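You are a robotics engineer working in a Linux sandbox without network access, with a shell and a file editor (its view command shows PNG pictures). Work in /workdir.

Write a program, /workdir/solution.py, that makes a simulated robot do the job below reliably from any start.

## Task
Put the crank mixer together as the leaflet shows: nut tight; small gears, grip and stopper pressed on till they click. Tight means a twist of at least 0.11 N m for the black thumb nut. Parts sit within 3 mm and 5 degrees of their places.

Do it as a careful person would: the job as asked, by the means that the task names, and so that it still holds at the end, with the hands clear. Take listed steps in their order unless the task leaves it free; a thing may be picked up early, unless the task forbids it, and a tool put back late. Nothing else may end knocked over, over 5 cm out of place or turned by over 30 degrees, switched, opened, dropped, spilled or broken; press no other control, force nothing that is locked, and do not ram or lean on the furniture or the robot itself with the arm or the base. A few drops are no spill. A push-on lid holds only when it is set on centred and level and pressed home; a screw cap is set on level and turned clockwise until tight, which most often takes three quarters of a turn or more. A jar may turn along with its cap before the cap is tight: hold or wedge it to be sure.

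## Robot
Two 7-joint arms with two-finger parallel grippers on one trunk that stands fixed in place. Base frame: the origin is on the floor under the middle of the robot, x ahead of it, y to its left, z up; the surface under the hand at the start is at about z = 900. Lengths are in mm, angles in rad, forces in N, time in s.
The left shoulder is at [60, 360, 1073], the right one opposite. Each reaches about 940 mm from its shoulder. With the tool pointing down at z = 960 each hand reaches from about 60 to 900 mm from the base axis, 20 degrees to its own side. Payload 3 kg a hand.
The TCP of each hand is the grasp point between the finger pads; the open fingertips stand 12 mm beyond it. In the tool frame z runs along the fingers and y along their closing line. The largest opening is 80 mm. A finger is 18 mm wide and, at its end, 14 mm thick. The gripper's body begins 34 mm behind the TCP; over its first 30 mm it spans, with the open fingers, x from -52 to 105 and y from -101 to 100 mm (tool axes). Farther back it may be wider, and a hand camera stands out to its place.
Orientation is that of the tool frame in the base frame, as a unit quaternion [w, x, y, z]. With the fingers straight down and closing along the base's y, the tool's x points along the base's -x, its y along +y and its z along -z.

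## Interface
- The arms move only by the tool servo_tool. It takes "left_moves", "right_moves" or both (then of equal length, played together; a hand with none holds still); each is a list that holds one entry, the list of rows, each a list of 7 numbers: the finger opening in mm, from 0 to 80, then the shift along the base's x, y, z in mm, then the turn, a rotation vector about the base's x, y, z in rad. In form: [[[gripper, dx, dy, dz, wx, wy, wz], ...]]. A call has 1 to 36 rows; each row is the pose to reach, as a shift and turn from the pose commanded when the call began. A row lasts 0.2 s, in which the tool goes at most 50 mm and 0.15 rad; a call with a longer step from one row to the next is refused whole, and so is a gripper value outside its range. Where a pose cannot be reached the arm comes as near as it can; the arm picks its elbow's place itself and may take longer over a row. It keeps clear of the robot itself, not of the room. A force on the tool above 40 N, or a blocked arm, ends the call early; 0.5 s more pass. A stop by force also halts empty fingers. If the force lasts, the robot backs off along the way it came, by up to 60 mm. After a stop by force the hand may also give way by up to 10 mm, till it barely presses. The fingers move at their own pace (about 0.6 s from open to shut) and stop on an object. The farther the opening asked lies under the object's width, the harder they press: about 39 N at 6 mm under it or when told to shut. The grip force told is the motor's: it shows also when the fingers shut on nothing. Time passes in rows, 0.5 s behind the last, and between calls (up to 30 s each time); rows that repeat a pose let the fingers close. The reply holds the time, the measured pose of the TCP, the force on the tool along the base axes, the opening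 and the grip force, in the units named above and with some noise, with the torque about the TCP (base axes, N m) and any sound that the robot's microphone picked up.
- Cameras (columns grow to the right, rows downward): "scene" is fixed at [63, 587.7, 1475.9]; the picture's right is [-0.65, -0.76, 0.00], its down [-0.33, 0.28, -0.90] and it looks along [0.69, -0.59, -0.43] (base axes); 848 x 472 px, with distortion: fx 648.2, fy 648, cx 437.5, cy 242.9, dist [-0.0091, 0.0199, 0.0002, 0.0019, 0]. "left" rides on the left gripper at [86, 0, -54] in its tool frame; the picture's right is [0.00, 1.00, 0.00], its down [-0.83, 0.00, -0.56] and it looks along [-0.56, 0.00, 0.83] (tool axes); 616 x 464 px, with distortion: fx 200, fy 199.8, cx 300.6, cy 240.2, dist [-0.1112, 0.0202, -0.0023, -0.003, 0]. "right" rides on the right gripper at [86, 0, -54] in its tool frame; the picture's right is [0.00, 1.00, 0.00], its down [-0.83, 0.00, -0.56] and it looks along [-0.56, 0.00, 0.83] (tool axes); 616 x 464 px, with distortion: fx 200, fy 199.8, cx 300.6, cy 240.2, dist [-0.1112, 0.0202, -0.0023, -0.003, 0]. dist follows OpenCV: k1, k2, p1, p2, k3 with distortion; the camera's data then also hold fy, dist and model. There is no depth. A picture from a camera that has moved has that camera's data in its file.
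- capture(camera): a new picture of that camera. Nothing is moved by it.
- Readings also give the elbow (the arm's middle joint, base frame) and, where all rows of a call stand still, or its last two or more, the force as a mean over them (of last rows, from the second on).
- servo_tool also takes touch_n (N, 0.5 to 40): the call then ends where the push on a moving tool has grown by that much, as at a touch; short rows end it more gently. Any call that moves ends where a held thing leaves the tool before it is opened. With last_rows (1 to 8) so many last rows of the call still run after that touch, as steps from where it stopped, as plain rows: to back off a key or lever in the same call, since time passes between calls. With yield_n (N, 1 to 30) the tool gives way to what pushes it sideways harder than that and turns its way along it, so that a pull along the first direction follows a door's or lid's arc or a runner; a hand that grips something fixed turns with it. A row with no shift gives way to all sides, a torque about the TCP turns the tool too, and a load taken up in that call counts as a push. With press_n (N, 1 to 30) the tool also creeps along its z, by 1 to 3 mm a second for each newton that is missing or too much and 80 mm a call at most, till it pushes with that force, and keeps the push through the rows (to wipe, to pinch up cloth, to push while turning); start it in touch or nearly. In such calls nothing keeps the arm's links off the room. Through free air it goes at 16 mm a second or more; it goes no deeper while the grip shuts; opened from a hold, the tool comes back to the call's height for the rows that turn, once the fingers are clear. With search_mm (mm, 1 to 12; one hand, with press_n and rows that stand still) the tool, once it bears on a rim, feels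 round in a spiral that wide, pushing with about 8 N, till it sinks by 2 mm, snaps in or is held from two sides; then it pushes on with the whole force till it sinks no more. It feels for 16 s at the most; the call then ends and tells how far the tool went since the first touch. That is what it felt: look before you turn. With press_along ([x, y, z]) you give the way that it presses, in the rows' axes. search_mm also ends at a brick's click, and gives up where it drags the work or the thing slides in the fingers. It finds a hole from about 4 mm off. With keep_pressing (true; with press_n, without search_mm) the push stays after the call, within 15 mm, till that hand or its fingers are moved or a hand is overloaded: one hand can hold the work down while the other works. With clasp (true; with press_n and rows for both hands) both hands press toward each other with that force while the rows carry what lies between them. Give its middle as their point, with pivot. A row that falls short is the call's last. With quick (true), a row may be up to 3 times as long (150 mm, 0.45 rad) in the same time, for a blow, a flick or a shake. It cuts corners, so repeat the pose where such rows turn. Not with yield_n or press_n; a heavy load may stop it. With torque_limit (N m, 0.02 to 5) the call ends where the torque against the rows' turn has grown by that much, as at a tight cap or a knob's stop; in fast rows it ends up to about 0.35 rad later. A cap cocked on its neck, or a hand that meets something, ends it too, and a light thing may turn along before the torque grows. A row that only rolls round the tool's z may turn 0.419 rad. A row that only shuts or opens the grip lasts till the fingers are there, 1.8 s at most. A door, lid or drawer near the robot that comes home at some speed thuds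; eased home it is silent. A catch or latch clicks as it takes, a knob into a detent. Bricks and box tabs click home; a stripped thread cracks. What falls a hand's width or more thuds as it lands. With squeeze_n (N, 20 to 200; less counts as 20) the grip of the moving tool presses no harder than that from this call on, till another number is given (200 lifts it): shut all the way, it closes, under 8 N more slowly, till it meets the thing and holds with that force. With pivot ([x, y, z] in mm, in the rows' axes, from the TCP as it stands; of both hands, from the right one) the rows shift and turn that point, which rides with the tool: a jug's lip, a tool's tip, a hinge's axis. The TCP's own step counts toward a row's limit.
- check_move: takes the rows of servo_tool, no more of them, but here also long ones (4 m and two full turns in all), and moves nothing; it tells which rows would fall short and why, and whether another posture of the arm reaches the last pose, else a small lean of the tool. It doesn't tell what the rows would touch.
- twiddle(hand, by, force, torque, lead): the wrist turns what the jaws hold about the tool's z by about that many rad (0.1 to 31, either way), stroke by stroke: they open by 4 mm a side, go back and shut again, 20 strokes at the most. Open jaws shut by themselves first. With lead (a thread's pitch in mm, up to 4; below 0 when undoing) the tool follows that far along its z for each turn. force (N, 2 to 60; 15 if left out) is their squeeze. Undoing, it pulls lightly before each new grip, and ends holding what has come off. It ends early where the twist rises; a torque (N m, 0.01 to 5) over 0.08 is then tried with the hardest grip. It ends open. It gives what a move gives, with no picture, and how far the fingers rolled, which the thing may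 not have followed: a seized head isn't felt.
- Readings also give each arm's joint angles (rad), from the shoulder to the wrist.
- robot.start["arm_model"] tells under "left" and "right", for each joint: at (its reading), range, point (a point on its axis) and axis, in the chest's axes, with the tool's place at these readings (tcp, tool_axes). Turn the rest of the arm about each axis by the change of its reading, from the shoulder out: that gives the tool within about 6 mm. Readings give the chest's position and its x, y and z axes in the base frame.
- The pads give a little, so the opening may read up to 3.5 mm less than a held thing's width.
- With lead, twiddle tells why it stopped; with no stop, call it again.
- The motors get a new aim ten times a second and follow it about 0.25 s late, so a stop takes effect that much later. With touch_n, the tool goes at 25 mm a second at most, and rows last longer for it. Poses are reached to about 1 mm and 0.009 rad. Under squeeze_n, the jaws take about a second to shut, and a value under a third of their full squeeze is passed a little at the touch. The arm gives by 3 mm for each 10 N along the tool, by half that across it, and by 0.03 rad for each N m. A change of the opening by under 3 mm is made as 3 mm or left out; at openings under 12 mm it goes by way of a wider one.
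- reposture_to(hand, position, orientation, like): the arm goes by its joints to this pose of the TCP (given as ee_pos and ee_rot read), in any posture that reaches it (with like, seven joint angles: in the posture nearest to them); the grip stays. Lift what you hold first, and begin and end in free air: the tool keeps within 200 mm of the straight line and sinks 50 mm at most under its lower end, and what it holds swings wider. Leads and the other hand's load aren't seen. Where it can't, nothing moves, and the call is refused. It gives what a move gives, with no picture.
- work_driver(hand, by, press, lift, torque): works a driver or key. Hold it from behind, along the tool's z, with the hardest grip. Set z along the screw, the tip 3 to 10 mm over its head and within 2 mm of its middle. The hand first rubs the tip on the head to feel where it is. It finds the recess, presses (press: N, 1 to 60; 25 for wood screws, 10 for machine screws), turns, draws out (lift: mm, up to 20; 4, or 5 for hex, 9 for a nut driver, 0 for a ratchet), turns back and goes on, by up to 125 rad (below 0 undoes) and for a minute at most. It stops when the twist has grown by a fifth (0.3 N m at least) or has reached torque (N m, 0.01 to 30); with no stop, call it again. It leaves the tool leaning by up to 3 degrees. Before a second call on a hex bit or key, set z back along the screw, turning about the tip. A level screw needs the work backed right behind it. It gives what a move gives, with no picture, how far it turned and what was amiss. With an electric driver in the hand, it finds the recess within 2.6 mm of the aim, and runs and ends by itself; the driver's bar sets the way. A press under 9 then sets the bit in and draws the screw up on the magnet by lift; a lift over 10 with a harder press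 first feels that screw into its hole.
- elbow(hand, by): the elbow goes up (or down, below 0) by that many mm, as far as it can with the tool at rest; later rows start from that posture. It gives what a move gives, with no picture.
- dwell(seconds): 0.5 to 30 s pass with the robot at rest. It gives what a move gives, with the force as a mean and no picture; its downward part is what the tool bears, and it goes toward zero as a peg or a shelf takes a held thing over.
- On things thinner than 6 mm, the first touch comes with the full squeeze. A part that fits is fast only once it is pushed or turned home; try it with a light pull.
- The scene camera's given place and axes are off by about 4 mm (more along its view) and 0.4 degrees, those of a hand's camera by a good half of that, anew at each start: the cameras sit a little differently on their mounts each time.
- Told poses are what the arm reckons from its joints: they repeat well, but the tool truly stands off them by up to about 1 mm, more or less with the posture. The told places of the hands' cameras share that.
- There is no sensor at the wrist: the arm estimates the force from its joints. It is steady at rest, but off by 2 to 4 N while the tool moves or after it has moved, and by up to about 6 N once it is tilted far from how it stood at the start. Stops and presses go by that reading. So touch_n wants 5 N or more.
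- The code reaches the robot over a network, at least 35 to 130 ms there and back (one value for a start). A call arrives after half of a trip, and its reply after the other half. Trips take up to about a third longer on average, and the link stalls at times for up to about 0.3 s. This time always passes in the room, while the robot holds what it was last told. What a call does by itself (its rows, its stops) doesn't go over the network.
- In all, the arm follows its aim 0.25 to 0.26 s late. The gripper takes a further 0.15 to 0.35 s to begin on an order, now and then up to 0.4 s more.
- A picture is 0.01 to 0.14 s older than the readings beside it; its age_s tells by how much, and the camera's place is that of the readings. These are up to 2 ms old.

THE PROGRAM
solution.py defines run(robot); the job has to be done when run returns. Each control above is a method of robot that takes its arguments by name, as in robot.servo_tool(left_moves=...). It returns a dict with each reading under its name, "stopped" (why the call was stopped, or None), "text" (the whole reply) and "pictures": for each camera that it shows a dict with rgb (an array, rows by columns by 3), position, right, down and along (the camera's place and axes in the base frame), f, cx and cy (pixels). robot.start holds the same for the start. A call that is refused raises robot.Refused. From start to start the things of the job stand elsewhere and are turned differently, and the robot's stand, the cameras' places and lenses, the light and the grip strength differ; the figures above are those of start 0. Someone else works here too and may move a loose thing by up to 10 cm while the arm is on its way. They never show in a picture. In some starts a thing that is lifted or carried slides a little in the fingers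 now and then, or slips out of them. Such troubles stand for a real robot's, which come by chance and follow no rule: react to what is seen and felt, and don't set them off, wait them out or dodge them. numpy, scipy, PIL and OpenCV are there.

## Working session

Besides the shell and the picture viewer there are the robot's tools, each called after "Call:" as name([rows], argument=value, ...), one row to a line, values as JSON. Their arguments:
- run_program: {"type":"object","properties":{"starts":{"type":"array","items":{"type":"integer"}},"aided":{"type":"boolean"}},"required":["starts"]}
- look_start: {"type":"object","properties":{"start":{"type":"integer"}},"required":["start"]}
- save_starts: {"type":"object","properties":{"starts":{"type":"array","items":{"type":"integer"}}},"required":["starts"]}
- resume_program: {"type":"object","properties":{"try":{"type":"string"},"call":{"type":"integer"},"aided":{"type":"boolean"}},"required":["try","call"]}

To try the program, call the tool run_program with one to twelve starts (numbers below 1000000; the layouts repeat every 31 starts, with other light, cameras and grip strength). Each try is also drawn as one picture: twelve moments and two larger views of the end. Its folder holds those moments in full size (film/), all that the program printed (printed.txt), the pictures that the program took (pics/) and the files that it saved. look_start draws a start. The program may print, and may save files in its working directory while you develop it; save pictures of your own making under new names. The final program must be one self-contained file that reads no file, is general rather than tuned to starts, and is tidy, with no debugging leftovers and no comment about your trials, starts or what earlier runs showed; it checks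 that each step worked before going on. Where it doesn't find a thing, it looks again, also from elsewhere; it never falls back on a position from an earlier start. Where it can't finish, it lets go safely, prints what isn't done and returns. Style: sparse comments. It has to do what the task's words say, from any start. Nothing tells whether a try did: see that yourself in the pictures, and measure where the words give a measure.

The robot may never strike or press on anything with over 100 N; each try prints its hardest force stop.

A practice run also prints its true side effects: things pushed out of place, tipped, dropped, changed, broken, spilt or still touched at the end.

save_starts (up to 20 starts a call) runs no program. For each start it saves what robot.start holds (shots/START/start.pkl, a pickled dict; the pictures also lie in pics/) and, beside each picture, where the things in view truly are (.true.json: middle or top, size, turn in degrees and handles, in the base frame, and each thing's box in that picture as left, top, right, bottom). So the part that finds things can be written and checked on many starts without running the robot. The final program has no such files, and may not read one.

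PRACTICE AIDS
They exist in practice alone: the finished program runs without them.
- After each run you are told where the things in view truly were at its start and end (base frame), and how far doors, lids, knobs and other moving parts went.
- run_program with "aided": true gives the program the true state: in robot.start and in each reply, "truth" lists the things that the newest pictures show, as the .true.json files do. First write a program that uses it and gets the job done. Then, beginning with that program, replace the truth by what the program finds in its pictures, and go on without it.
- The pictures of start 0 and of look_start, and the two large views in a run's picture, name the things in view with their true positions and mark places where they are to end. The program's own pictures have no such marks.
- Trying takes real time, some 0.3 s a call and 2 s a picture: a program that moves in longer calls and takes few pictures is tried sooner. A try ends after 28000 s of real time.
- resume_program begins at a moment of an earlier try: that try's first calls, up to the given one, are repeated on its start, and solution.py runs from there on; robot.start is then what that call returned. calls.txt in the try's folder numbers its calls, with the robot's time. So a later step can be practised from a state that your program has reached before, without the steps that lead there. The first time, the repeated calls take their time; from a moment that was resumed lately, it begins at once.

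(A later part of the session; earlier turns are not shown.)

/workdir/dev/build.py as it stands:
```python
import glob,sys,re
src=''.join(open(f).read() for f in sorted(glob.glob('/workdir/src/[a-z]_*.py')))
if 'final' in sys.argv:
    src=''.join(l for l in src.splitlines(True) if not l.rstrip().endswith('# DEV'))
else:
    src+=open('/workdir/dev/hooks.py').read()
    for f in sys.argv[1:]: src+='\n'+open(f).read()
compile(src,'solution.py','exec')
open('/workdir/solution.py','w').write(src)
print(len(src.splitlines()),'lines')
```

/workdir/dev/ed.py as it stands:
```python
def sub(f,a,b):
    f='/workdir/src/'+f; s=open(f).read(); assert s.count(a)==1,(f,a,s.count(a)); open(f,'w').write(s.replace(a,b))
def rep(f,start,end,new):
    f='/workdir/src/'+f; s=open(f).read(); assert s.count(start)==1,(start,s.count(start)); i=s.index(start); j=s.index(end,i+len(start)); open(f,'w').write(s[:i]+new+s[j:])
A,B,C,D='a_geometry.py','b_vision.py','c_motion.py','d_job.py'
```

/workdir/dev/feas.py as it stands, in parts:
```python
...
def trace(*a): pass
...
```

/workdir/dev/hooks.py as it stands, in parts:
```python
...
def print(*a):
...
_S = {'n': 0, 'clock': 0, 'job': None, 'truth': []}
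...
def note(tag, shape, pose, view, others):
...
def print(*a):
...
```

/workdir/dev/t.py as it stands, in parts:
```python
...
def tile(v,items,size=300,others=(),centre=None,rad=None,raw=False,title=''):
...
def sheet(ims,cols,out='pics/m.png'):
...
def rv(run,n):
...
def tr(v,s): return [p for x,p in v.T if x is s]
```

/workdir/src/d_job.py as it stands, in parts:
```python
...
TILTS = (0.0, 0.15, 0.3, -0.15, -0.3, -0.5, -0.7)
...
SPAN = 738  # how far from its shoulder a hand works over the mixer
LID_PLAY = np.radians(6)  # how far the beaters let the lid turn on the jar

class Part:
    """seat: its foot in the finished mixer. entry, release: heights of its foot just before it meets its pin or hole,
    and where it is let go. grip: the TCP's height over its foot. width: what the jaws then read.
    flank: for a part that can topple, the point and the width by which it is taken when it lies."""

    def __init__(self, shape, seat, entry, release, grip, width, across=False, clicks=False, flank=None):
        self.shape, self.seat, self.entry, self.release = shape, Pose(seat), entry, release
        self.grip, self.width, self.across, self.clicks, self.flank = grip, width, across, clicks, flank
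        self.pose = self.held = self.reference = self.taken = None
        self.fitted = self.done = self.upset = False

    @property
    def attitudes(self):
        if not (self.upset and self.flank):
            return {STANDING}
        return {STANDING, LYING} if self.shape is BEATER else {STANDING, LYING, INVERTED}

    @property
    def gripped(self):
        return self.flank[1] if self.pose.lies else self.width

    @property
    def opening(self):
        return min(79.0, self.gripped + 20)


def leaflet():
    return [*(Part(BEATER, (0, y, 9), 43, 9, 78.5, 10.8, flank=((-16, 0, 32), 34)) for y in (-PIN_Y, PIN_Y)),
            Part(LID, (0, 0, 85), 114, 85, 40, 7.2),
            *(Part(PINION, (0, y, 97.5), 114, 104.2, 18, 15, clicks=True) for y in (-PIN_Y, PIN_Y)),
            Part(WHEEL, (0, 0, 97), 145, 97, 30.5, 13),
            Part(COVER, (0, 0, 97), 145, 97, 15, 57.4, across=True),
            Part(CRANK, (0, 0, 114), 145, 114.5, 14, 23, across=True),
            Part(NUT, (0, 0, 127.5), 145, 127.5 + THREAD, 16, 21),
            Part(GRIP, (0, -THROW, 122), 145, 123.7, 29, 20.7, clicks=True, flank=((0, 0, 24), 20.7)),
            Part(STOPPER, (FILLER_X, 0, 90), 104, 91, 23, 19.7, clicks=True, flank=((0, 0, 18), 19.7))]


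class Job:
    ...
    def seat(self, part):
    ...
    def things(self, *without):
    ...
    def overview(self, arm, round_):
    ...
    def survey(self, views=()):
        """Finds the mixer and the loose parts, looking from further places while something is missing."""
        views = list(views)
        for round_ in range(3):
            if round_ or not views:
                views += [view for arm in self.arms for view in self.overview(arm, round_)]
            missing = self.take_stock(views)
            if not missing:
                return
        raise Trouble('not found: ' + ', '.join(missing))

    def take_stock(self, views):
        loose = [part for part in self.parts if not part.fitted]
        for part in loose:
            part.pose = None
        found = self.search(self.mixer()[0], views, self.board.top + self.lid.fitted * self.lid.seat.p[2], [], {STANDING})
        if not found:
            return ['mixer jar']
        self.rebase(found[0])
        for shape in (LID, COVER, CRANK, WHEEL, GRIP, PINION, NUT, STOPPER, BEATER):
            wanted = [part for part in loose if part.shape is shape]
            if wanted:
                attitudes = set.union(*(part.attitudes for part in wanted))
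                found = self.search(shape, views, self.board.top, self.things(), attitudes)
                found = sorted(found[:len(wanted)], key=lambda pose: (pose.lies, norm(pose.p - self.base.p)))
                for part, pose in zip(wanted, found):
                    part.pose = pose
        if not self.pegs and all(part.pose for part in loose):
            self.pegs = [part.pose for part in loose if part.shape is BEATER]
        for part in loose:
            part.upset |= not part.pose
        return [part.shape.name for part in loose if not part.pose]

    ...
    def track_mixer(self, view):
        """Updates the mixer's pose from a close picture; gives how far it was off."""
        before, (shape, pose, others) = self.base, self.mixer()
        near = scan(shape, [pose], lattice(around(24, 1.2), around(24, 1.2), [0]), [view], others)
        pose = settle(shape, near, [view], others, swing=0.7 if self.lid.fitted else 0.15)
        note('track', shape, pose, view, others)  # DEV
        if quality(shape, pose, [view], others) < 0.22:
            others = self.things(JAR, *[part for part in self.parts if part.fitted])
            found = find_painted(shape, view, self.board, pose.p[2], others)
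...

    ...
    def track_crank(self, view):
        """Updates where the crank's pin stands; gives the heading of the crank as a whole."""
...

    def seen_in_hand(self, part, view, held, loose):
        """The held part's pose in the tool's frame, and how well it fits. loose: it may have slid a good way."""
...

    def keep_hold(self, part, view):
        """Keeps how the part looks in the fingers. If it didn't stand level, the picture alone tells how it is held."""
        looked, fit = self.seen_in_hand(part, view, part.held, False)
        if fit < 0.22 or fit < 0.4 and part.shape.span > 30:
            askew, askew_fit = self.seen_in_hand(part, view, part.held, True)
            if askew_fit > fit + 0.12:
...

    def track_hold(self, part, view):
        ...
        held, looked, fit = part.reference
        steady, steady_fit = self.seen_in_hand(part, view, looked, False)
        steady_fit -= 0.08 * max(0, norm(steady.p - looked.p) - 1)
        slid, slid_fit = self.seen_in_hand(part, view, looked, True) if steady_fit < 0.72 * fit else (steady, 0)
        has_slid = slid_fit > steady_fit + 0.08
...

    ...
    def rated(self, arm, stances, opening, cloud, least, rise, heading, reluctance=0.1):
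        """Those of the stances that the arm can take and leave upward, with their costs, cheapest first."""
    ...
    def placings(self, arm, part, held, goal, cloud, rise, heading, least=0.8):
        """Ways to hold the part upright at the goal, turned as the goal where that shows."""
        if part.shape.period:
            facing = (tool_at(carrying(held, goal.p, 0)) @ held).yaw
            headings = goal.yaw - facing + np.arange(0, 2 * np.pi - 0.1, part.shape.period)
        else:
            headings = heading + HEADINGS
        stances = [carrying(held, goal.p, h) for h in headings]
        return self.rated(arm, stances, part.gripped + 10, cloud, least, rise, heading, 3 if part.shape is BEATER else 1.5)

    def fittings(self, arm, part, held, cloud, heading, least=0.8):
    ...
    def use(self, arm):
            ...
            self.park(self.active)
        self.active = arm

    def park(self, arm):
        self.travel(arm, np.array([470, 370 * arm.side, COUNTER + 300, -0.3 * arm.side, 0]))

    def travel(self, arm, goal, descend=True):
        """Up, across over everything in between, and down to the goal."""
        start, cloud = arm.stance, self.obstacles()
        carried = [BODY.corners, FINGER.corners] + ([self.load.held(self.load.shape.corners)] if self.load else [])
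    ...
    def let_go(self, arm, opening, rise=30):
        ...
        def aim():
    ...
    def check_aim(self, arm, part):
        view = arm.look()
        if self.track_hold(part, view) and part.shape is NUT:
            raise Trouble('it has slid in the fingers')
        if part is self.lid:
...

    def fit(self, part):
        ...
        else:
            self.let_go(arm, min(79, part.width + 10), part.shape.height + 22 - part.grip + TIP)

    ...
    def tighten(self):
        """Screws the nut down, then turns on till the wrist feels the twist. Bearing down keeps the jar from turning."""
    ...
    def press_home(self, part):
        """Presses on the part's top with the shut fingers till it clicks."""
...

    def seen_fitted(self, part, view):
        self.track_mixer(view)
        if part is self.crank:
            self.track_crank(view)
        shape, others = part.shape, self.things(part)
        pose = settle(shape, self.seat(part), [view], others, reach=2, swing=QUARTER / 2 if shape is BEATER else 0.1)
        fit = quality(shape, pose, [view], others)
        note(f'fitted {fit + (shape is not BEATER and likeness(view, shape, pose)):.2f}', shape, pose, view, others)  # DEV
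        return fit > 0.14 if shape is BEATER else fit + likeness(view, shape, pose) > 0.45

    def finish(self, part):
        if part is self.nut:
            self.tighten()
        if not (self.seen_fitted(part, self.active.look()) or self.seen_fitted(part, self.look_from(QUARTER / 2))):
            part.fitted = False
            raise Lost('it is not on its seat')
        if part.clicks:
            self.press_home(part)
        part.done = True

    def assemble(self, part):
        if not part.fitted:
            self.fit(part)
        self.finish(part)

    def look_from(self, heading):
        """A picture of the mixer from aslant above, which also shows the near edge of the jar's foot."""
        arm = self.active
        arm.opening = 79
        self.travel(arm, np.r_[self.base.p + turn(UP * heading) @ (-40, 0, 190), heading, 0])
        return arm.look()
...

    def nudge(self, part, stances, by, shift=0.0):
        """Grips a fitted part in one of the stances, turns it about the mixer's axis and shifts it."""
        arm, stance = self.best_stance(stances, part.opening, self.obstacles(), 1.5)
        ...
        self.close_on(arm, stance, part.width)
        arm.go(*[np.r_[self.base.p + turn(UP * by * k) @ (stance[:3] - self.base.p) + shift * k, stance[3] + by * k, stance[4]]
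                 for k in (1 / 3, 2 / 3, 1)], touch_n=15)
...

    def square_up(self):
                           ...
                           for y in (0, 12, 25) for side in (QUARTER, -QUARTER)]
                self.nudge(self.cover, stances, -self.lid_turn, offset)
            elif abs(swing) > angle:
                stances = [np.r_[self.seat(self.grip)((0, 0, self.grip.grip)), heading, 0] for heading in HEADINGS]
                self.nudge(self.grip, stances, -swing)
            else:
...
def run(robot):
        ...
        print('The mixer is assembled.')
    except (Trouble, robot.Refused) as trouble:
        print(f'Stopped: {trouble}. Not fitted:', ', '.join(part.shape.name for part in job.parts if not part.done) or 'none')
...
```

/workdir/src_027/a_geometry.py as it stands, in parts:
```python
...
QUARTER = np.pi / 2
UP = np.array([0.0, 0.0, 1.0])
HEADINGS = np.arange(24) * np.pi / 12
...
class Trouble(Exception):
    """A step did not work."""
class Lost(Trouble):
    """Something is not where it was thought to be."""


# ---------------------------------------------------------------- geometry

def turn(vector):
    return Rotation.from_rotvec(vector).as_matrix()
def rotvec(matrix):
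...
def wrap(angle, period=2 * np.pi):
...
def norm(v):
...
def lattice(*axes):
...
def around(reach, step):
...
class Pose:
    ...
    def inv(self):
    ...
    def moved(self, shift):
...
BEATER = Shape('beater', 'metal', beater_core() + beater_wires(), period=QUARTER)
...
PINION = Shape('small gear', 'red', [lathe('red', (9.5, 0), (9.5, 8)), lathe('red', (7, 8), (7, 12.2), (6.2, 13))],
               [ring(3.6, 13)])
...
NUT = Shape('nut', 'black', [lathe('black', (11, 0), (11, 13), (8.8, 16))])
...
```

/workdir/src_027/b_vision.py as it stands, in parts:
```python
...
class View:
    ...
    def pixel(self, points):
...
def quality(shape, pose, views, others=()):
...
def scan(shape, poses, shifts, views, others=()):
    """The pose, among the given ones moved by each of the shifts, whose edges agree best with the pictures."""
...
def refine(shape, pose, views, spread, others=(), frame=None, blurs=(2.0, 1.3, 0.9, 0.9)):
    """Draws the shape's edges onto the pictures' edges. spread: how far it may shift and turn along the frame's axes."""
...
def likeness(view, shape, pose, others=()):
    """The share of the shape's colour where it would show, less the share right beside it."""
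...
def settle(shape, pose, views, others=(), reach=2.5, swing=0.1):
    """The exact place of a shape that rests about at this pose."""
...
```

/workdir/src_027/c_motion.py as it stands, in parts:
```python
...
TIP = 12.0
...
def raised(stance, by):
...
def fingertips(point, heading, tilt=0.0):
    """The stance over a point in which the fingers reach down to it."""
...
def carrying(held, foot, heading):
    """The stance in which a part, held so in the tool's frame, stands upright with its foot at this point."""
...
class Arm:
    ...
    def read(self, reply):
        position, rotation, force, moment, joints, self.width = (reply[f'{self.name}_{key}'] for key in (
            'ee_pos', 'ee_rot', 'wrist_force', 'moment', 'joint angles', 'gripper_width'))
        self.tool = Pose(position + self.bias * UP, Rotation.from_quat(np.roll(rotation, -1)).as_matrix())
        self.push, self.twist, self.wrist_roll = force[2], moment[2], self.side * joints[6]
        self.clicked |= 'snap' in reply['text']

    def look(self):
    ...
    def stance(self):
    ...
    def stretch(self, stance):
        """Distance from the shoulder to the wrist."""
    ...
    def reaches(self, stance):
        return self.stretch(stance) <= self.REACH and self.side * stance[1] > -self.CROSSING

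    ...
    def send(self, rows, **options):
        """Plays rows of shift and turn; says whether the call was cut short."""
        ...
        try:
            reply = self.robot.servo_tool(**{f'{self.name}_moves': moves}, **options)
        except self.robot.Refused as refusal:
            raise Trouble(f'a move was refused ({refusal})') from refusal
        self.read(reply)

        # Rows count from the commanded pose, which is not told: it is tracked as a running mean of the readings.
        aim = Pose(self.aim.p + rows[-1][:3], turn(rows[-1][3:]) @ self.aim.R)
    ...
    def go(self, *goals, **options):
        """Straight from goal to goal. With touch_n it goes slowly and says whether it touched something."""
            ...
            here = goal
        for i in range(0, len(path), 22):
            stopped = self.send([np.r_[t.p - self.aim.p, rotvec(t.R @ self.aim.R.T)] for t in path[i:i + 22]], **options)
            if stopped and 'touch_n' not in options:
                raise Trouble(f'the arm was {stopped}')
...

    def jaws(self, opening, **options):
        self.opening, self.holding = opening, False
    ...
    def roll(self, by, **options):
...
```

```bash
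cd /workdir; cp -r src src_028; python3 - <<'E'
exec(open('dev/ed.py').read())
sub(A,'''    """Something is not where it was thought to be."""
''','''    """Something is not where it was thought to be."""


class Missing(Exception):
    """Something is nowhere to be seen."""
''')
sub(C,'''        position, rotation, force, moment, joints, self.width = (reply[f'{self.name}_{key}'] for key in (
            'ee_pos', 'ee_rot', 'wrist_force', 'moment', 'joint angles', 'gripper_width'))
        self.tool = Pose(position + self.bias * UP, Rotation.from_quat(np.roll(rotation, -1)).as_matrix())
        self.push, self.twist, self.wrist_roll = force[2], moment[2], self.side * joints[6]
        self.clicked |= 'snap' in reply['text']
''','''        self.position, self.rotation, force, moment, self.joints, self.width = (reply[f'{self.name}_{key}'] for key in (
            'ee_pos', 'ee_rot', 'wrist_force', 'moment', 'joint angles', 'gripper_width'))
        self.tool = Pose(self.position + self.bias * UP, Rotation.from_quat(np.roll(self.rotation, -1)).as_matrix())
        self.push, self.twist, self.wrist_roll = force[2], moment[2], self.side * self.joints[6]
        self.clicked |= 'snap' in reply['text']

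    def call(self, control, **arguments):
        try:
            reply = control(**arguments)
        except self.robot.Refused as refusal:
            raise Trouble(f'a move was refused ({refusal})') from refusal
        self.read(reply)
        return reply
''')
sub(C,'''        try:
            reply = self.robot.servo_tool(**{f'{self.name}_moves': moves}, **options)
        except self.robot.Refused as refusal:
            raise Trouble(f'a move was refused ({refusal})') from refusal
        self.read(reply)
''','''        reply = self.call(self.robot.servo_tool, **{f'{self.name}_moves': moves}, **options)
''')
sub(C,'''        return self.stretch(stance) <= self.REACH and''','''        return self.stretch(stance) <= self.REACH + 2 * self.holding and''')
sub(C,'''        for i in range(0, len(path), 22):
            stopped = self.send([np.r_[t.p - self.aim.p, rotvec(t.R @ self.aim.R.T)] for t in path[i:i + 22]], **options)
''','''        size = 36 if 'touch_n' in options else 22
        for i in range(0, len(path), size):
            stopped = self.send([np.r_[t.p - self.aim.p, rotvec(t.R @ self.aim.R.T)] for t in path[i:i + size]], **options)
''')
sub(C,'''    def jaws(self, opening, **options):''','''    @property
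    def wandered(self):
        """Moving in loops twists the upper arm bit by bit, which in the end swings the elbow out into the room."""
        return abs(self.joints[2]) > 0.55

    def raise_elbow(self):
        self.call(self.robot.reposture_to, hand=self.name, position=list(self.position), orientation=list(self.rotation),
                  like=[float(angle) for angle in np.multiply(self.joints, (0, 1, 0, 1, 0, 1, 1))])
        self.aim, self.trust = self.tool, 0

    def jaws(self, opening, **options):''')
sub(D,'''        self.active = arm

    def park''','''        self.active = arm
        if arm.wandered:
            self.park(arm)
            trace(f'wandered {np.array(arm.joints)}', arm)  # DEV
            arm.raise_elbow()
            trace(f'raised {np.array(arm.joints)}', arm)  # DEV

    def park''')
rep(D,'''        for round_ in range(3):
            if round_ or not views:''','''    def take_stock''','''        for round_ in range(6):
            if round_ or not views:
                views = views[-8:] + [view for arm in self.arms for view in self.overview(arm, round_ % 3)]
            missing = self.take_stock(views)
            if not missing:
                return
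        raise Missing('not found: ' + ', '.join(missing))

''')
sub(D,'except (Trouble, robot.Refused) as trouble:','except (Trouble, Missing, robot.Refused) as trouble:')
# jar turn
sub(D,'''        pose = settle(shape, near, [view], others, swing=0.7 if self.lid.fitted else 0.15)
''','''        pins_hidden = self.load and norm(near.p - pose.p) < 4
        pose = settle(shape, near, [view], others, swing=0.7 if self.lid.fitted else 0 if pins_hidden else 0.15)
''')
# in hand
rep(D,'''    def seen_in_hand(''','''    def keep_hold''','''    def seen_in_hand(self, part, view, held, play=0):
        """The held part's pose in the tool's frame, and how well it fits. With play it may have swung and slid,
        and sit that far to a side."""
        shape, tool = part.shape, view.tool
        pads = tool.moved(tool.R @ (0, 0, 4))
        pose = tool @ held
        if play:
            spins = around(0.12, 0.04) if shape.period else [0]
            poses = [pads @ Pose(R=turn((0, pitch, spin))) @ pads.inv() @ pose
                     for pitch in around(0.36, 1.5 / shape.span) for spin in spins]
            pose = scan(shape, poses, lattice(around(play, 1), np.arange(-8, 7)) @ [tool.R[:, 0], UP], [view])
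        spin = 0.02 if shape.period else 1e-4
        pose = refine(shape, pose, [view], (1, 0.3, 1, 1e-4, 0.05, spin) if play else (1, 0.3, 0.02, 1e-4, 1e-4, spin),
                      frame=pads)
        return tool.inv() @ pose, quality(shape, pose, [view])

''')
sub(D,'self.seen_in_hand(part, view, part.held, False)','self.seen_in_hand(part, view, part.held)')
sub(D,'self.seen_in_hand(part, view, part.held, True)','self.seen_in_hand(part, view, part.held, 3)')
sub(D,'self.seen_in_hand(part, view, looked, False)','self.seen_in_hand(part, view, looked)')
sub(D,'self.seen_in_hand(part, view, looked, True)','self.seen_in_hand(part, view, looked, 1)')
sub(D,'and part.shape is NUT:\n            raise Trouble(\'it has slid','and part.shape in (NUT, PINION):\n            raise Trouble(\'it has slid')
# pinion
sub(D,'114, 104.2, 18, 15, clicks=True','114, 104.5, 15, 15, clicks=True')
sub(D,'''LID_PLAY = np''','''BETWEEN = np.array([0.635, -0.635, np.pi + 0.635, np.pi - 0.635])  # headings that fit between the lid's post and rails
LID_PLAY = np''')
sub(D,'''        if part.shape.period:
            facing =''','''        headings, opening = heading + HEADINGS, part.gripped + 10
        if part.shape is PINION:
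            headings, opening = goal.yaw + BETWEEN, part.gripped
        elif part.shape.period:
            facing =''')
sub(D,'''        else:
            headings = heading + HEADINGS
        stances = [carrying(held, goal.p, h) for h in headings]
        return self.rated(arm, stances, part.gripped + 10, cloud''','''        stances = [carrying(held, goal.p, h) for h in headings]
        return self.rated(arm, stances, opening, cloud''')
sub(D,'''            self.let_go(arm, min(79, part.width + 10), part''','''            self.let_go(arm, part.width + (6 if part.shape is PINION else 10), part''')
# beater turn
rep(D,'''    def seen_fitted(''','''    def assemble''','''    def seen_fitted(self, part, view):
        """The part's pose on its seat, None if it isn't there."""
        self.track_mixer(view)
        if part is self.crank:
            self.track_crank(view)
        shape, others = part.shape, self.things(part)
        pose = settle(shape, self.seat(part), [view], others, reach=2, swing=QUARTER / 2 if shape is BEATER else 0.1)
        fit = quality(shape, pose, [view], others)
        note(f'fitted {fit + (shape is not BEATER and likeness(view, shape, pose)):.2f}', shape, pose, view, others)  # DEV
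        seen = fit > 0.14 if shape is BEATER else fit + likeness(view, shape, pose) > 0.45
        return pose if seen else None

    def finish(self, part):
        if part is self.nut:
            self.tighten()
        pose = self.seen_fitted(part, self.active.look()) or self.seen_fitted(part, self.look_from(QUARTER / 2))
        if not pose:
            part.fitted = False
            raise Lost('it is not on its seat')
        askew = wrap(pose.yaw - self.base.yaw, QUARTER)
        if part.shape is BEATER and abs(askew) > 0.06:
            axis = self.seat(part).p
            stances = [fingertips(axis + (part.grip - TIP) * UP, heading, tilt) for heading in HEADINGS for tilt in TILTS]
            self.nudge(part, stances, axis, -askew)
            raise Trouble('it sat askew')
        if part.clicks:
            self.press_home(part)
        part.done = True

''')
sub(D,'''    def nudge(self, part, stances, by, shift=0.0):
        """Grips a fitted part in one of the stances, turns it about the mixer's axis and shifts it."""''','''    def nudge(self, part, stances, axis, by, shift=0.0):
        """Grips a fitted part in one of the stances, turns it about an upright axis and shifts it."""''')
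sub(D,'''np.r_[self.base.p + turn(UP * by * k) @ (stance[:3] - self.base.p) + shift * k,''','''np.r_[axis + turn(UP * by * k) @ (stance[:3] - axis) + shift * k,''')
sub(D,'self.nudge(self.cover, stances, -self.lid_turn, offset)','self.nudge(self.cover, stances, self.base.p, -self.lid_turn, offset)')
sub(D,'self.nudge(self.grip, stances, -swing)','self.nudge(self.grip, stances, self.base.p, -swing)')
E
python3 /tmp/t8.py > /tmp/after.txt; cat /tmp/after.txt | sed 's/\[[0-9, ]*\] \[/[/' | cut -c1-150; cat /tmp/t7.py; cat dev/feas.py
```

```text
(660.0, -60.0) [660. -60.] beater:l-1.6/0.1 beater:l-1.6/0.3 lid:l0.0/0.0 small g:l-0.5/0.0 small g:l-0.5/0.0 large g:l-1.0/0.0 cover:r1.6/0.0 crank:r
(660.0, -10.0) [660. -10.] beater:l-1.6/0.0 beater:l-1.6/0.0 lid:l0.0/0.0 small g:l-0.5/0.0 small g:l-0.5/0.0 large g:l-1.0/0.0 cover:r1.6/0.0 crank:r
(660.0, 40.0) [660.  40.] beater:l-1.6/0.0 beater:l-1.6/0.0 lid:l0.0/0.0 small g:l-0.5/0.0 small g:l-0.5/0.0 large g:l-1.0/0.0 cover:r1.6/0.0 crank:r1
(660.0, 90.0) [649.  83.] beater:l-1.6/0.0 beater:l-1.6/0.0 lid:l0.0/0.0 small g:l-0.5/0.0 small g:l-0.5/0.0 large g:l-1.0/0.0 cover:r1.6/0.0 crank:r1
(710.0, -60.0) [667. -35.] beater:l-1.6/0.0 beater:l-2.6/-0.5 lid:l0.0/0.0 small g:l-0.5/0.0 small g:l-0.5/0.0 large g:l-1.0/0.0 cover:r1.6/0.0 crank:
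(710.0, -10.0) [687.  -1.] beater:l-1.6/0.0 beater:l-2.6/-0.5 lid:l0.0/0.0 small g:l-0.5/0.0 small g:l-0.5/0.0 large g:l-1.0/0.0 cover:r1.6/0.0 crank:
(710.0, 40.0) [683.  33.] beater:l-1.6/0.0 beater:l0.5/0.3 lid:l0.0/0.0 small g:l-0.5/0.0 small g:l-0.5/0.0 large g:l-1.0/0.0 cover:r1.6/0.0 crank:r1.
[  60.03 -360.01 1072.9 ]
exec(open('/workdir/dev/feas.py').read())
rng=np.random.default_rng(int(sys.argv[1]))
class Done(Exception): pass
import collections
stat=collections.Counter()
for it in range(int(sys.argv[2])):
    jx,jy=[(660,-60),(660,-10),(660,40),(660,90),(710,-60),(710,-10),(710,40)][rng.integers(7)]
    j=job_at(jx,jy); fake_drag(j); j.place_jar()
    k=rng.integers(2,11); part=j.parts[k]
    for p in j.parts[:k]: p.fitted=p.done=True
    for _ in range(200):
        a=rng.uniform(0,2*np.pi); d=rng.uniform(40,100)
        pose=upright(*(part.pose.p+(d*np.cos(a),d*np.sin(a),0)),rng.uniform(-.15,.15))
        mine=pose(part.shape.cloud)[:,:2]; cl=j.obstacles(part)[:,:2]
        from scipy.spatial import cKDTree
        gap=cKDTree(cl).query(mine)[0].min()
        if gap>12 and j.board.holds(mine,-2).all() and norm((pose.p-j.base.p)[:2])>70: break
    part.pose=pose
    if k<3: j.place_jar()
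    t=time.time()
    res='plan' if j.plan(part,pose) else None
    if not res:
        def pick(*a): raise Done
        j.pick=j.use=pick
        try:
            j.shift(part); j.place_jar(part); res='jar' if j.plan(part,pose) else 'NONE'
        except Done: res='shift'
        except Trouble as e: res='NONE '+str(e)
    stat[res]+=1
    if res!='plan': print(res,part.shape.name,'jar',j.base.p[:2],'part',pose.p[:2].round(),'dist',norm(pose.p-j.base.p).round(),'gap',round(gap),f'{time.time()-t:.0f}s',flush=True)
print(stat)
exec(open('/workdir/dev/t.py').read())
def trace(*a): pass
class FB(Board):
    def __init__(s,c): s.top=964.; s.middle=np.array(c,float); s.low=s.middle-(153,388); s.high=s.middle+(153,388)
class FR: pass
def job_at(jx,jy):
    r=FR(); r.start=pickle.load(open('shots/0/start.pkl','rb'))
    j=Job(r); j.board=FB((jx+25,jy)); j.base=upright(jx,jy,964)
    offs=[(40,125),(125,125),(70,275),(-70,250),(-70,315),(-70,160),(95,-160),(-45,-136),(-45,-270),(95,-270),(25,-335)]
    for p,o in zip(j.parts,offs): p.pose=upright(jx+o[0],jy+o[1],964)
    j.pegs=[p.pose for p in j.parts[:2]]
    for a in j.arms: a.aim=tool_at(np.array([480,330*a.side,1200,-0.3*a.side,0])); a.wrist_roll=0
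    j.active=j.arms[0]
    return j
def fake_drag(j):
    def drag(goal): j.base=Pose(goal,j.base.R)
    j.drag_jar=drag
```

```bash
cd /workdir; grep -B8 -A6 SLID runs/028_start134/log.txt | cut -c1-170 | head -40; cat > dev/x_test.py <<'E'
_bring0 = Job.bring_over
def bring_over(self, arm, part):
    s = _bring0(self, arm, part)
    if part is self.parts[1] and not _S.get('twisted'):
        _S['twisted'] = 1; s[3] += 0.16; arm.go(raised(s, part.entry - part.release))
    return s
Job.bring_over = bring_over
_assemble0 = Job.assemble
def assemble(self, part):
    if part is self.lid and not _S.get('looped'):
        _S['looped'] = 1
        look0 = Arm.look; Arm.look = lambda self: None
        for k in range(3):
            for r in range(3):
                for arm in self.arms: self.overview(arm, r)
        Arm.look = look0
    _assemble0(self, part)
    trace(f'joints {np.array(self.active.joints)}', self.active)
Job.assemble = assemble
E
python3 dev/build.py dev/x_test.py
```

```text
   #26 fitted 0.72 small gear L0.00 q0.45 at [ 659.6  -37.5 1061.8] yaw -0.4
 t167 left top dz 1.5 F2.2 w0.0
   t168.9 ! heard: snap
 t169 left press 20 dz 0.0 F19.1 w0.0
 t170 left plan small gear [588.96 305.   982.3   -1.57   0.  ]
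   #27 check jar L0.75 q0.42 at [662.   -9.1 964.3] yaw -0.4
   #27 part small gear L0.88 q0.49 at [590.5 305.  964.3] yaw -0.0
   #28 part small gear L0.90 q0.44 at [590.2 305.1 964.3] yaw 0.0
   #30 hold q0.29 steady q0.04 loose q0.36 [-5.1 -0.   6.2] pitch -7.9 SLID at [ 660.4   12.  1105.3] yaw -0.2
   #30 track lid L0.61 q0.56 at [ 660.3  -11.4 1049.3] yaw -2.3
   #31 hold q0.29 steady q-0.04 loose q0.32 [-4.  -0.   6.1] pitch -2.1 SLID at [ 661.1   17.  1078.6] yaw 0.1
   #31 track lid L0.68 q0.43 at [ 660.4  -10.8 1049.3] yaw -1.3
   aim off [0.6 0.5] stance [ 661.06   19.22 1102.59   -1.57   -0.04]
 t189 left lower dz 0.4 F1.8 w12.6
   #32 track lid L0.64 q0.48 at [ 660.1  -10.9 1049.3] yaw -1.3
   #32 fitted -0.04 small gear L0.00 q0.09 at [ 655.6   22.5 1061.8] yaw -1.3
   #33 track lid L0.95 q0.57 at [ 659.1  -11.1 1049.3] yaw 0.7
1724 lines
```

Call:
run_program(starts=[124,131], aided=true)

```text
start 124: the program ran to its end; ended at 540 s after 153 calls; force stops 0; side effects: none; picture: runs/030_start124/film.png
truly, at the start (base frame, mm): mixer jar middle [710.0, -10.0, 1010.0], turned -90.0 degrees; wire beater middle [835.0, 115.0, 1013.0], turned -90.0 degrees; wire beater middle [750.0, 115.0, 1013.0], turned -90.0 degrees; geared lid middle [780.0, 265.0, 991.0], turned -90.0 degrees; large yellow gear middle [640.0, 150.0, 979.0], turned -90.0 degrees; gear cover middle [805.0, -170.0, 973.0], turned -90.0 degrees; white crank middle [665.0, -169.0, 976.0], turned -90.0 degrees; small red gear middle [640.0, 305.0, 970.0], turned -90.0 degrees; small red gear middle [640.0, 240.0, 970.0], turned -90.0 degrees; black thumb nut middle [665.0, -280.0, 972.0], turned -90.0 degrees; red crank grip middle [805.0, -280.0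, 980.0], turned -90.0 degrees; teal stopper middle [735.0, -345.0, 974.0], turned -90.0 degrees; kitchen scale tare button middle [714.0, 415.0, 919.0], slid to -0.0 (shut 0.0, open 2.0)
truly, at the end (base frame, mm): mixer jar middle [689.0, 0.0, 1010.0], turned -90.0 degrees; wire beater middle [822.0, 108.0, 988.0], turned -65.0 degrees; wire beater middle [690.0, -27.0, 1022.0], turned -90.0 degrees; geared lid middle [780.0, 265.0, 991.0], turned -90.0 degrees; large yellow gear middle [640.0, 150.0, 979.0], turned -90.0 degrees; gear cover middle [805.0, -170.0, 973.0], turned -90.0 degrees; white crank middle [665.0, -169.0, 976.0], turned -90.0 degrees; small red gear middle [640.0, 305.0, 970.0], turned -90.0 degrees; small red gear middle [640.0, 240.0, 970.0], turned -90.0 degrees; black thumb nut middle [665.0, -280.0, 972.0], turned -90.0 degrees; red crank grip middle [805.0, -280.0, 980.0], turned -90.0 degrees; teal stopper middle [735.0, -345.0, 974.0], turned -90.0 degrees; kitchen scale tare button middle [714.0, 415.0, 919.0], slid to -0.0 (shut 0.0, open 2.0); silicone spatula middle [640.0, 670.0, 906.0], turned -90.0 degrees
truly, parts that move: kitchen scale tare button slides from 0 (shut) to 2 (open) mm: -0 at the start, -0 to -0 on the way, -0 at the end; dial turns from 0 (shut) to 355 (open) degrees: 0 at the start, 0 to 0 on the way, 0 at the end
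beater: there is no way to its seat with this hold
beater: it does not come to rest
beater: it does not come to rest
beater: it does not come to rest
beater: it is not where it was
Stopped: not found: beater. Not fitted: beater, lid, small gear, small gear, large gear, cover, crank, nut, grip, stopper

start 131: the program ran to its end; ended at 675 s after 375 calls; force stops 0; side effects: none; picture: runs/030_start131/film.png
truly, at the start (base frame, mm): mixer jar middle [660.0, -60.0, 1010.0], turned -90.0 degrees; wire beater middle [785.0, 65.0, 1013.0], turned -90.0 degrees; wire beater middle [700.0, 65.0, 1013.0], turned -90.0 degrees; geared lid middle [730.0, 215.0, 991.0], turned -90.0 degrees; large yellow gear middle [590.0, 100.0, 979.0], turned -90.0 degrees; gear cover middle [755.0, -220.0, 973.0], turned -90.0 degrees; white crank middle [615.0, -219.0, 976.0], turned -90.0 degrees; small red gear middle [590.0, 255.0, 970.0], turned -90.0 degrees; small red gear middle [590.0, 190.0, 970.0], turned -90.0 degrees; black thumb nut middle [615.0, -330.0, 972.0], turned -90.0 degrees; red crank grip middle [755.0, -330.0, 980.0], turned -90.0 degrees; teal stopper middle [685.0, -395.0, 974.0], turned -90.0 degrees; pastry board middle [685.0, -60.0, 942.0], turned -90.0 degrees; kitchen scale tare button middle [664.0, 365.0, 919.0], slid to -0.0 (shut 0.0, open 2.0)
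truly, at the end (base frame, mm): mixer jar middle [660.0, -61.0, 1010.0], turned -91.0 degrees; wire beater middle [661.0, -34.0, 1022.0], turned -92.0 degrees; wire beater middle [660.0, -87.0, 1023.0], turned -92.0 degrees; geared lid middle [660.0, -60.0, 1076.0], turned -91.0 degrees; large yellow gear middle [659.0, -60.0, 1076.0], turned -91.0 degrees; gear cover middle [659.0, -60.0, 1070.0], turned -91.0 degrees; white crank middle [659.0, -84.0, 1091.0], turned -91.0 degrees; small red gear middle [661.0, -34.0, 1068.0], turned -99.0 degrees; small red gear middle [660.0, -87.0, 1068.0], turned -89.0 degrees; black thumb nut middle [660.0, -60.0, 1100.0], turned -90.0 degrees; red crank grip middle [658.0, -113.0, 1103.0], turned -90.0 degrees; teal stopper middle [615.0, -59.0, 1065.0], turned -90.0 degrees; silicone spatula middle [590.0, 620.0, 906.0], turned -90.0 degrees; kitchen scale middle [750.0, 420.0, 909.0], turned -90.0 degrees
truly, parts that move: kitchen scale tare button slides from 0 (shut) to 2 (open) mm: -0 at the start, -0 to -0 on the way, -0 at the end; dial turns from 0 (shut) to 355 (open) degrees: 0 at the start, 0 to 0 on the way, 0 at the end
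beater: it sat askew
The mixer is assembled.
```

```bash
cd /workdir; cut -c1-190 runs/030_start124/log.txt | sed -n 14,75p; echo ======; grep -v '^   #' runs/030_start131/log.txt | cut -c1-170 | head -70
```

```text
   aim off [-0.3  0.3] stance [ 689.69  -27.61 1085.34   -1.57   -0.  ]
 t100 left lower dz 0.1 F0.6 w10.8
   #11 track jar L0.86 q0.37 err [ 0.5  0.3 -0. ] yaw 0.4
   #11 fitted 0.37 beater L0.00 q0.37 err [ 0.  -0.6 -0. ] yaw 0.3
 t103 left joints [ 0.33  0.7   0.39  1.   -0.25  1.49 -0.91]
 t103 left plan beater [ 834.36  114.4  1045.35   -2.62   -0.5 ]
   #12 part beater L0.00 q0.23 err [-0.4 -0.4  0. ] yaw -0.6
   #13 part beater L0.00 q0.23 err [-0.7 -0.4  0. ] yaw -1.3
   #15 hold q0.28 steady q0.09 loose q0.23 [-3.3  0.  10.3] pitch 1.6 SLID err [-3.4 -0.6 12.7] yaw 2.1
   #15 track jar L0.88 q0.35 err [-0.9 -0.6 -0. ] yaw -0.6
   #16 hold q0.28 steady q-0.04 loose q0.19 [-18.7   1.1 -10.2] pitch -15.9 SLID err [21.3  0.9 23.7] yaw 2.0
   #16 track jar L0.85 q0.36 err [-0.3  0.2 -0. ] yaw -1.8
beater: there is no way to its seat with this hold
   #17 hold q0.28 steady q-0.01 loose q0.19 [-20.2   0.7  -8. ] pitch -15.1 SLID err [21.   0.5 20.7] yaw 2.8
 t130 left lower dz 17.9 F2.2 w5.7
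 t131 left lower dz 17.9 F2.6 w5.7
   t148.6 ! the left tool went since the first touch: [-2.9, -0.4, -1.3]
 t150 left lower dz 16.4 F2.5 w5.7
beater: it does not come to rest
   #18 hold q0.28 steady q-0.05 loose q0.15 [-22.3  -1.   -6. ] pitch -18.3 SLID err [12.  -2.5 21.1] yaw 0.6 tilt 15
 t158 left lower dz 13.7 F1.2 w5.7
 t160 left lower dz 13.6 F1.9 w5.7
   t177.1 ! the left tool went since the first touch: [-2.5, -0.2, -1.4]
 t179 left lower dz 12.3 F2.2 w5.4
beater: it does not come to rest
   #19 hold q0.28 steady q-0.08 loose q0.16 [-28.9  -0.9 -15.6] pitch -24.0 SLID err [16.2 -1.  23.7] yaw -6.1 tilt 24
 t186 left lower dz 13.2 F2.2 w5.4
 t188 left lower dz 13.1 F2.3 w5.4
   t205.2 ! the left tool went since the first touch: [-1.1, 1.3, -2.2]
 t207 left lower dz 10.4 F3.2 w5.4
beater: it does not come to rest
   #20 hold q0.28 steady q0.00 loose q0.12 [-19.6   4.3 -23.4] pitch -20.4 SLID err [ 4.4  3.5 27.2] yaw -13.9 tilt 38
 t214 left lower dz 21.1 F1.5 w5.4
 t216 left lower dz 20.8 F2.4 w5.7
   t233.0 ! the left tool went since the first touch: [1.5, -0.3, -6.8]
 t235 left lower dz -5.0 F6.2 w5.7
 t238 left plan beater [ 834.28  117.61 1044.62    0.52    0.3 ]
beater: it is not where it was
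stock top 964.0 bias 0.2 missing ['beater'] cpu 31: 
 odd {('wire beater', (822.0, 108.0, 988.0), 81)}
stock top 964.0 bias 0.2 missing ['beater'] cpu 65: 
 odd {('wire beater', (822.0, 108.0, 988.0), 81)}
stock top 964.0 bias 0.2 missing ['beater'] cpu 81: 
 odd {('wire beater', (822.0, 108.0, 988.0), 81)}
stock top 964.0 bias 0.2 missing ['beater'] cpu 86: 
 odd {('wire beater', (822.0, 108.0, 988.0), 81)}
stock top 964.0 bias 0.2 missing ['beater'] cpu 85: 
 odd {('wire beater', (822.0, 108.0, 988.0), 81)}
 t489 left wandered [ 0.93 -0.68 -0.71  2.19 -0.42  1.5   0.07]
 t491 left raised [ 0.28 -0.49 -0.24  2.22 -0.11  1.4  -0.22]
 t500 right wandered [ 0.81 -0.62 -0.64  2.2  -0.36  1.47  0.01]
 t502 right raised [ 0.28 -0.49 -0.24  2.21 -0.12  1.41 -0.22]
stock top 964.0 bias 0.2 missing ['beater'] cpu 86: 
 odd {('wire beater', (822.0, 108.0, 988.0), 81)}
Stopped: not found: beater. Not fitted: beater, lid, small gear, small gear, large gear, cover, crank, nut, grip, stopper
======
 t10 left felt 965.0
 t25 right felt 964.4
stock top 965.0 bias 0.6 missing [] cpu 22: 
 t39 left plan beater [ 699.2    65.34 1044.71   -1.57    0.15]
   aim off [0.4 0.5] stance [ 660.24  -87.01 1087.95   -1.57    0.15]
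 t84 left lower dz -0.0 F2.5 w10.6
 t86 left joints [ 0.37  0.64  0.38  1.11 -0.11  1.33 -0.88]
 t86 left plan beater [ 784.     65.12 1045.62   -1.57    0.3 ]
   aim off [0.6 0.4] stance [ 660.5   -32.27 1088.97   -1.41    0.3 ]
 t107 left lower dz -0.1 F2.6 w10.6
beater: it sat askew
 t119 left joints [ 0.32  0.58  0.38  1.23 -0.21  1.37 -1.06]
 t208 left wandered [ 0.7  -0.58 -0.56  2.2  -0.3   1.45 -0.04]
 t209 left raised [ 0.09 -0.47 -0.09  2.21 -0.04  1.4  -0.29]
 t218 right wandered [ 0.74 -0.59 -0.59  2.2  -0.31  1.46 -0.02]
 t220 right raised [ 0.09 -0.47 -0.09  2.22 -0.04  1.4  -0.29]
 t275 left plan lid [ 729.16  215.28 1005.      0.      0.  ]
   aim off [ 0.3 -0.3] stance [ 661.03  -60.15 1119.52   -0.01    0.  ]
 t297 left lower dz 0.2 F4.5 w7.0
 t299 left joints [ 0.65  0.66 -0.07  0.93  0.04  1.55  0.58]
 t299 right plan small gear [589.62 190.3  980.     0.52   0.  ]
   aim off [-0.3  0.3] stance [ 660.    -87.47 1093.78    0.63    0.  ]
 t324 right lower dz -0.1 F0.3 w15.7
 t332 right top dz 1.4 F1.3 w0.0
   t334.1 ! heard: snap
 t334 right press 20 dz -0.2 F19.0 w0.0
 t335 right joints [ 0.32  0.33  0.12  1.52 -0.04  1.31 -0.97]
 t335 left plan small gear [589.61 255.41 980.    -0.52   0.  ]
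   aim off [0.1 0.2] stance [ 660.37  -32.38 1094.03   -0.65   -0.  ]
 t356 left lower dz 0.1 F1.7 w15.7
 t365 left top dz 1.3 F2.6 w0.0
   t367.1 ! heard: snap
 t367 left press 20 dz 0.1 F19.1 w0.0
 t368 left joints [ 0.56  0.56  0.04  1.16 -0.02  1.44 -1.11]
 t368 left plan large gear [589.75 100.84 995.5   -1.83   0.  ]
   aim off [-0.3 -0.1] stance [ 659.1   -60.22 1140.8    -1.83    0.  ]
 t387 left lower dz 0.2 F1.3 w12.9
 t389 left joints [ 0.58  0.65  0.06  0.98 -0.04  1.52 -1.2 ]
 t389 right plan cover [ 754.11 -219.53  980.      1.57    0.  ]
   aim off [0.2 0.7] stance [ 659.21  -60.93 1125.13    1.57   -0.  ]
 t414 right lower dz -0.2 F1.3 w57.4
 t416 right joints [ 0.35  0.36  0.14  1.47 -0.05  1.31 -1.07]
 t416 right plan crank [ 614.55 -194.79  979.      1.58    0.  ]
   aim off [0.5 0.4] stance [ 659.03  -60.93 1124.12    1.57   -0.  ]
 t435 right lower dz 0.3 F0.2 w23.0
 t437 right joints [ 0.32  0.37  0.17  1.41 -0.06  1.38 -1.07]
 t437 right plan nut [ 614.77 -329.59  981.      1.57    0.  ]
   aim off [ 0.5 -0.1] stance [ 659.68  -61.32 1125.72    1.57    0.  ]
 t455 right lower dz -0.0 F1.3 w21.0
 t458 right stroke 34.9 dz 150.3 F3.5 w21.0
 t469 right stroke 29.7 dz 150.2 F3.1 w21.0
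 t479 right stroke 24.5 dz 150.6 F4.1 w21.0
 t490 right stroke 19.2 dz 149.2 F3.0 w21.0
 t501 right stroke 14.0 dz 148.5 F3.5 w21.0
 t512 right stroke 8.8 dz 146.1 F3.6 w21.0
 t522 right stroke 3.6 dz 145.6 F2.6 w21.0
 t531 right stroke 0.0 dz 144.6 F3.4 w20.7
 t563 right twist 0.325 idle -0.144 dz 144.2 F6.7 w21.0
 t566 right joints [ 0.02  0.41  0.56  1.41 -0.22  1.38 -2.82]
 t578 right square lid -6.0 crank -0.8 offset [-0.23  0.91  0.  ]
 t598 right square lid -0.6 crank -0.8 offset [0.63 0.02 0.  ]
 t598 right plan grip [ 754.17 -329.57  994.     -0.79    0.  ]
   aim off [ 0.2 -0.6] stance [ 657.71 -111.93 1139.09   -0.78    0.  ]
 t618 right lower dz 0.8 F2.2 w20.7
 t625 right top dz 2.3 F1.5 w0.0
   t626.9 ! heard: snap
 t627 right press 20 dz 0.3 F19.9 w0.0
 t628 right joints [ 0.3   0.29  0.11  1.47 -0.03  1.4   1.2 ]
 t628 right plan stopper [ 684.73 -394.76  990.12    0.      0.3 ]
   aim off [ 0.  -0.5] stance [ 614.07  -59.1  1093.74    0.      0.3 ]
```

View /workdir/runs/030_start124/film.png

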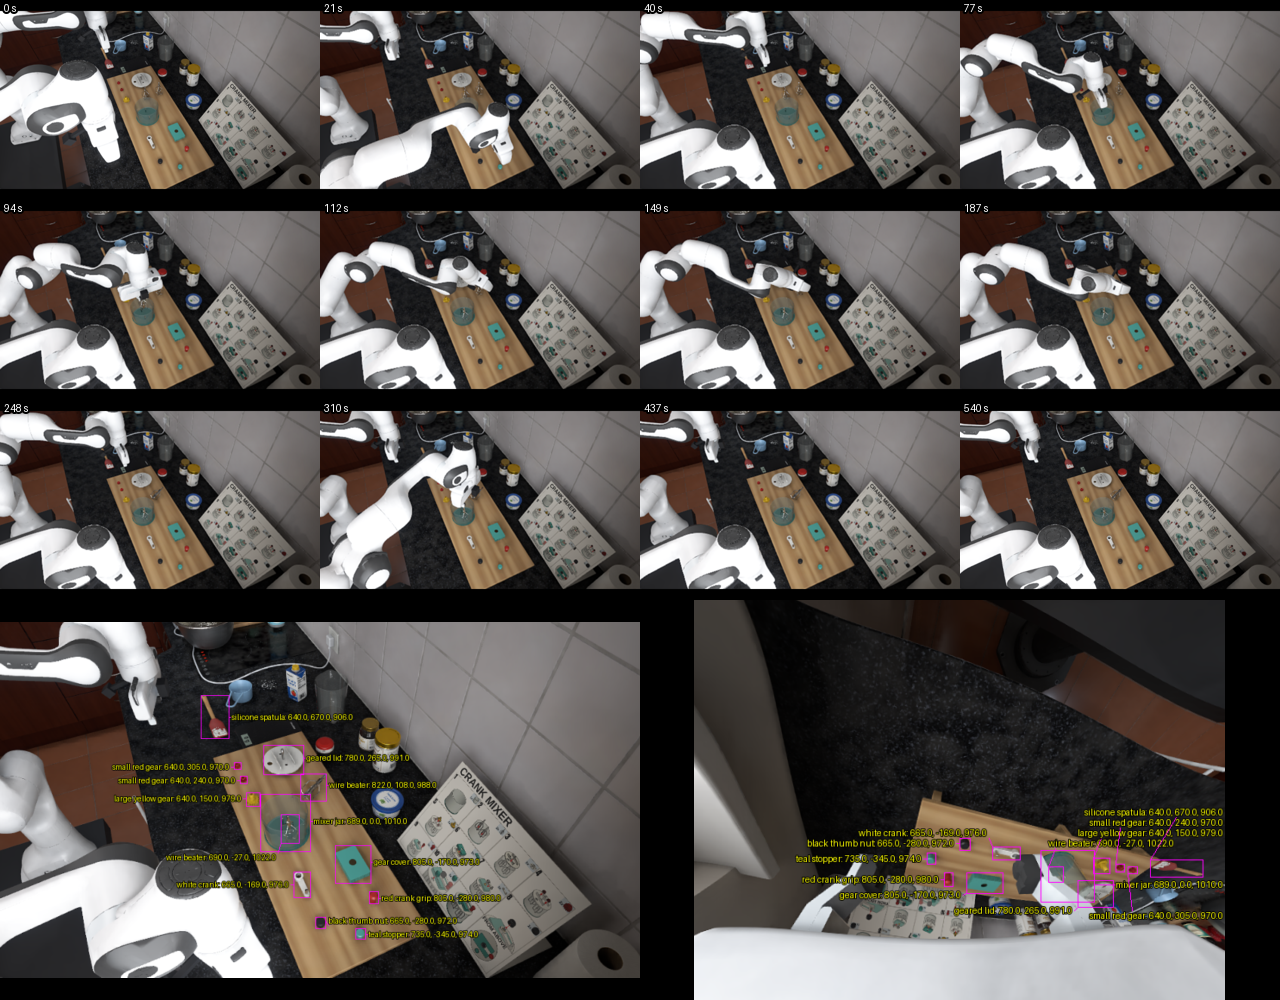

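```bash
cd /workdir; cat > /tmp/v1.py <<'E'
exec(open('dev/t.py').read())
ims=[]
for n in (14,15,16):
    v=rv('030_start124',n); b=min(tr(v,BEATER),key=lambda p:norm(p.p-v.tool((0,0,70))))
    h=v.tool.inv()@b; print(n,v.rep['hand'][2],h.p, (b.p-v.tool.p), [t['tilt'] for t in v.truth if 'beater' in t['name']])
    ims+= [tile(v,[(BEATER,b)],400,raw=True,centre=v.pixel(v.tool((0,0,22))),rad=85)]
sheet(ims,3)
E
python3 /tmp/v1.py; grep -n 'SLID' runs/022_start20/log.txt | head -3
```

```text
14 10.8 [-40.15   0.14  71.27] [ -0.8  -0.7 -81.8] [0, 0]
15 5.7 [-52.06   0.6   91.43] [  -0.8   -1.4 -105.2] [0, 0]
16 5.7 [-50.22   0.17  92.13] [  -1.7   -1.5 -104.9] [1, 0]
21:   #15 hold q0.37 steady q0.12 loose q0.35 [0.  1.1 5.7] pitch -0.8 SLID err [ 0.3  0.5 -0.1] yaw -0.2
23:   #16 hold q0.37 steady q0.09 loose q0.36 [0.4 1.1 5.7] pitch 0.2 SLID err [-0.4  0.7 -0.8] yaw -0.3
```

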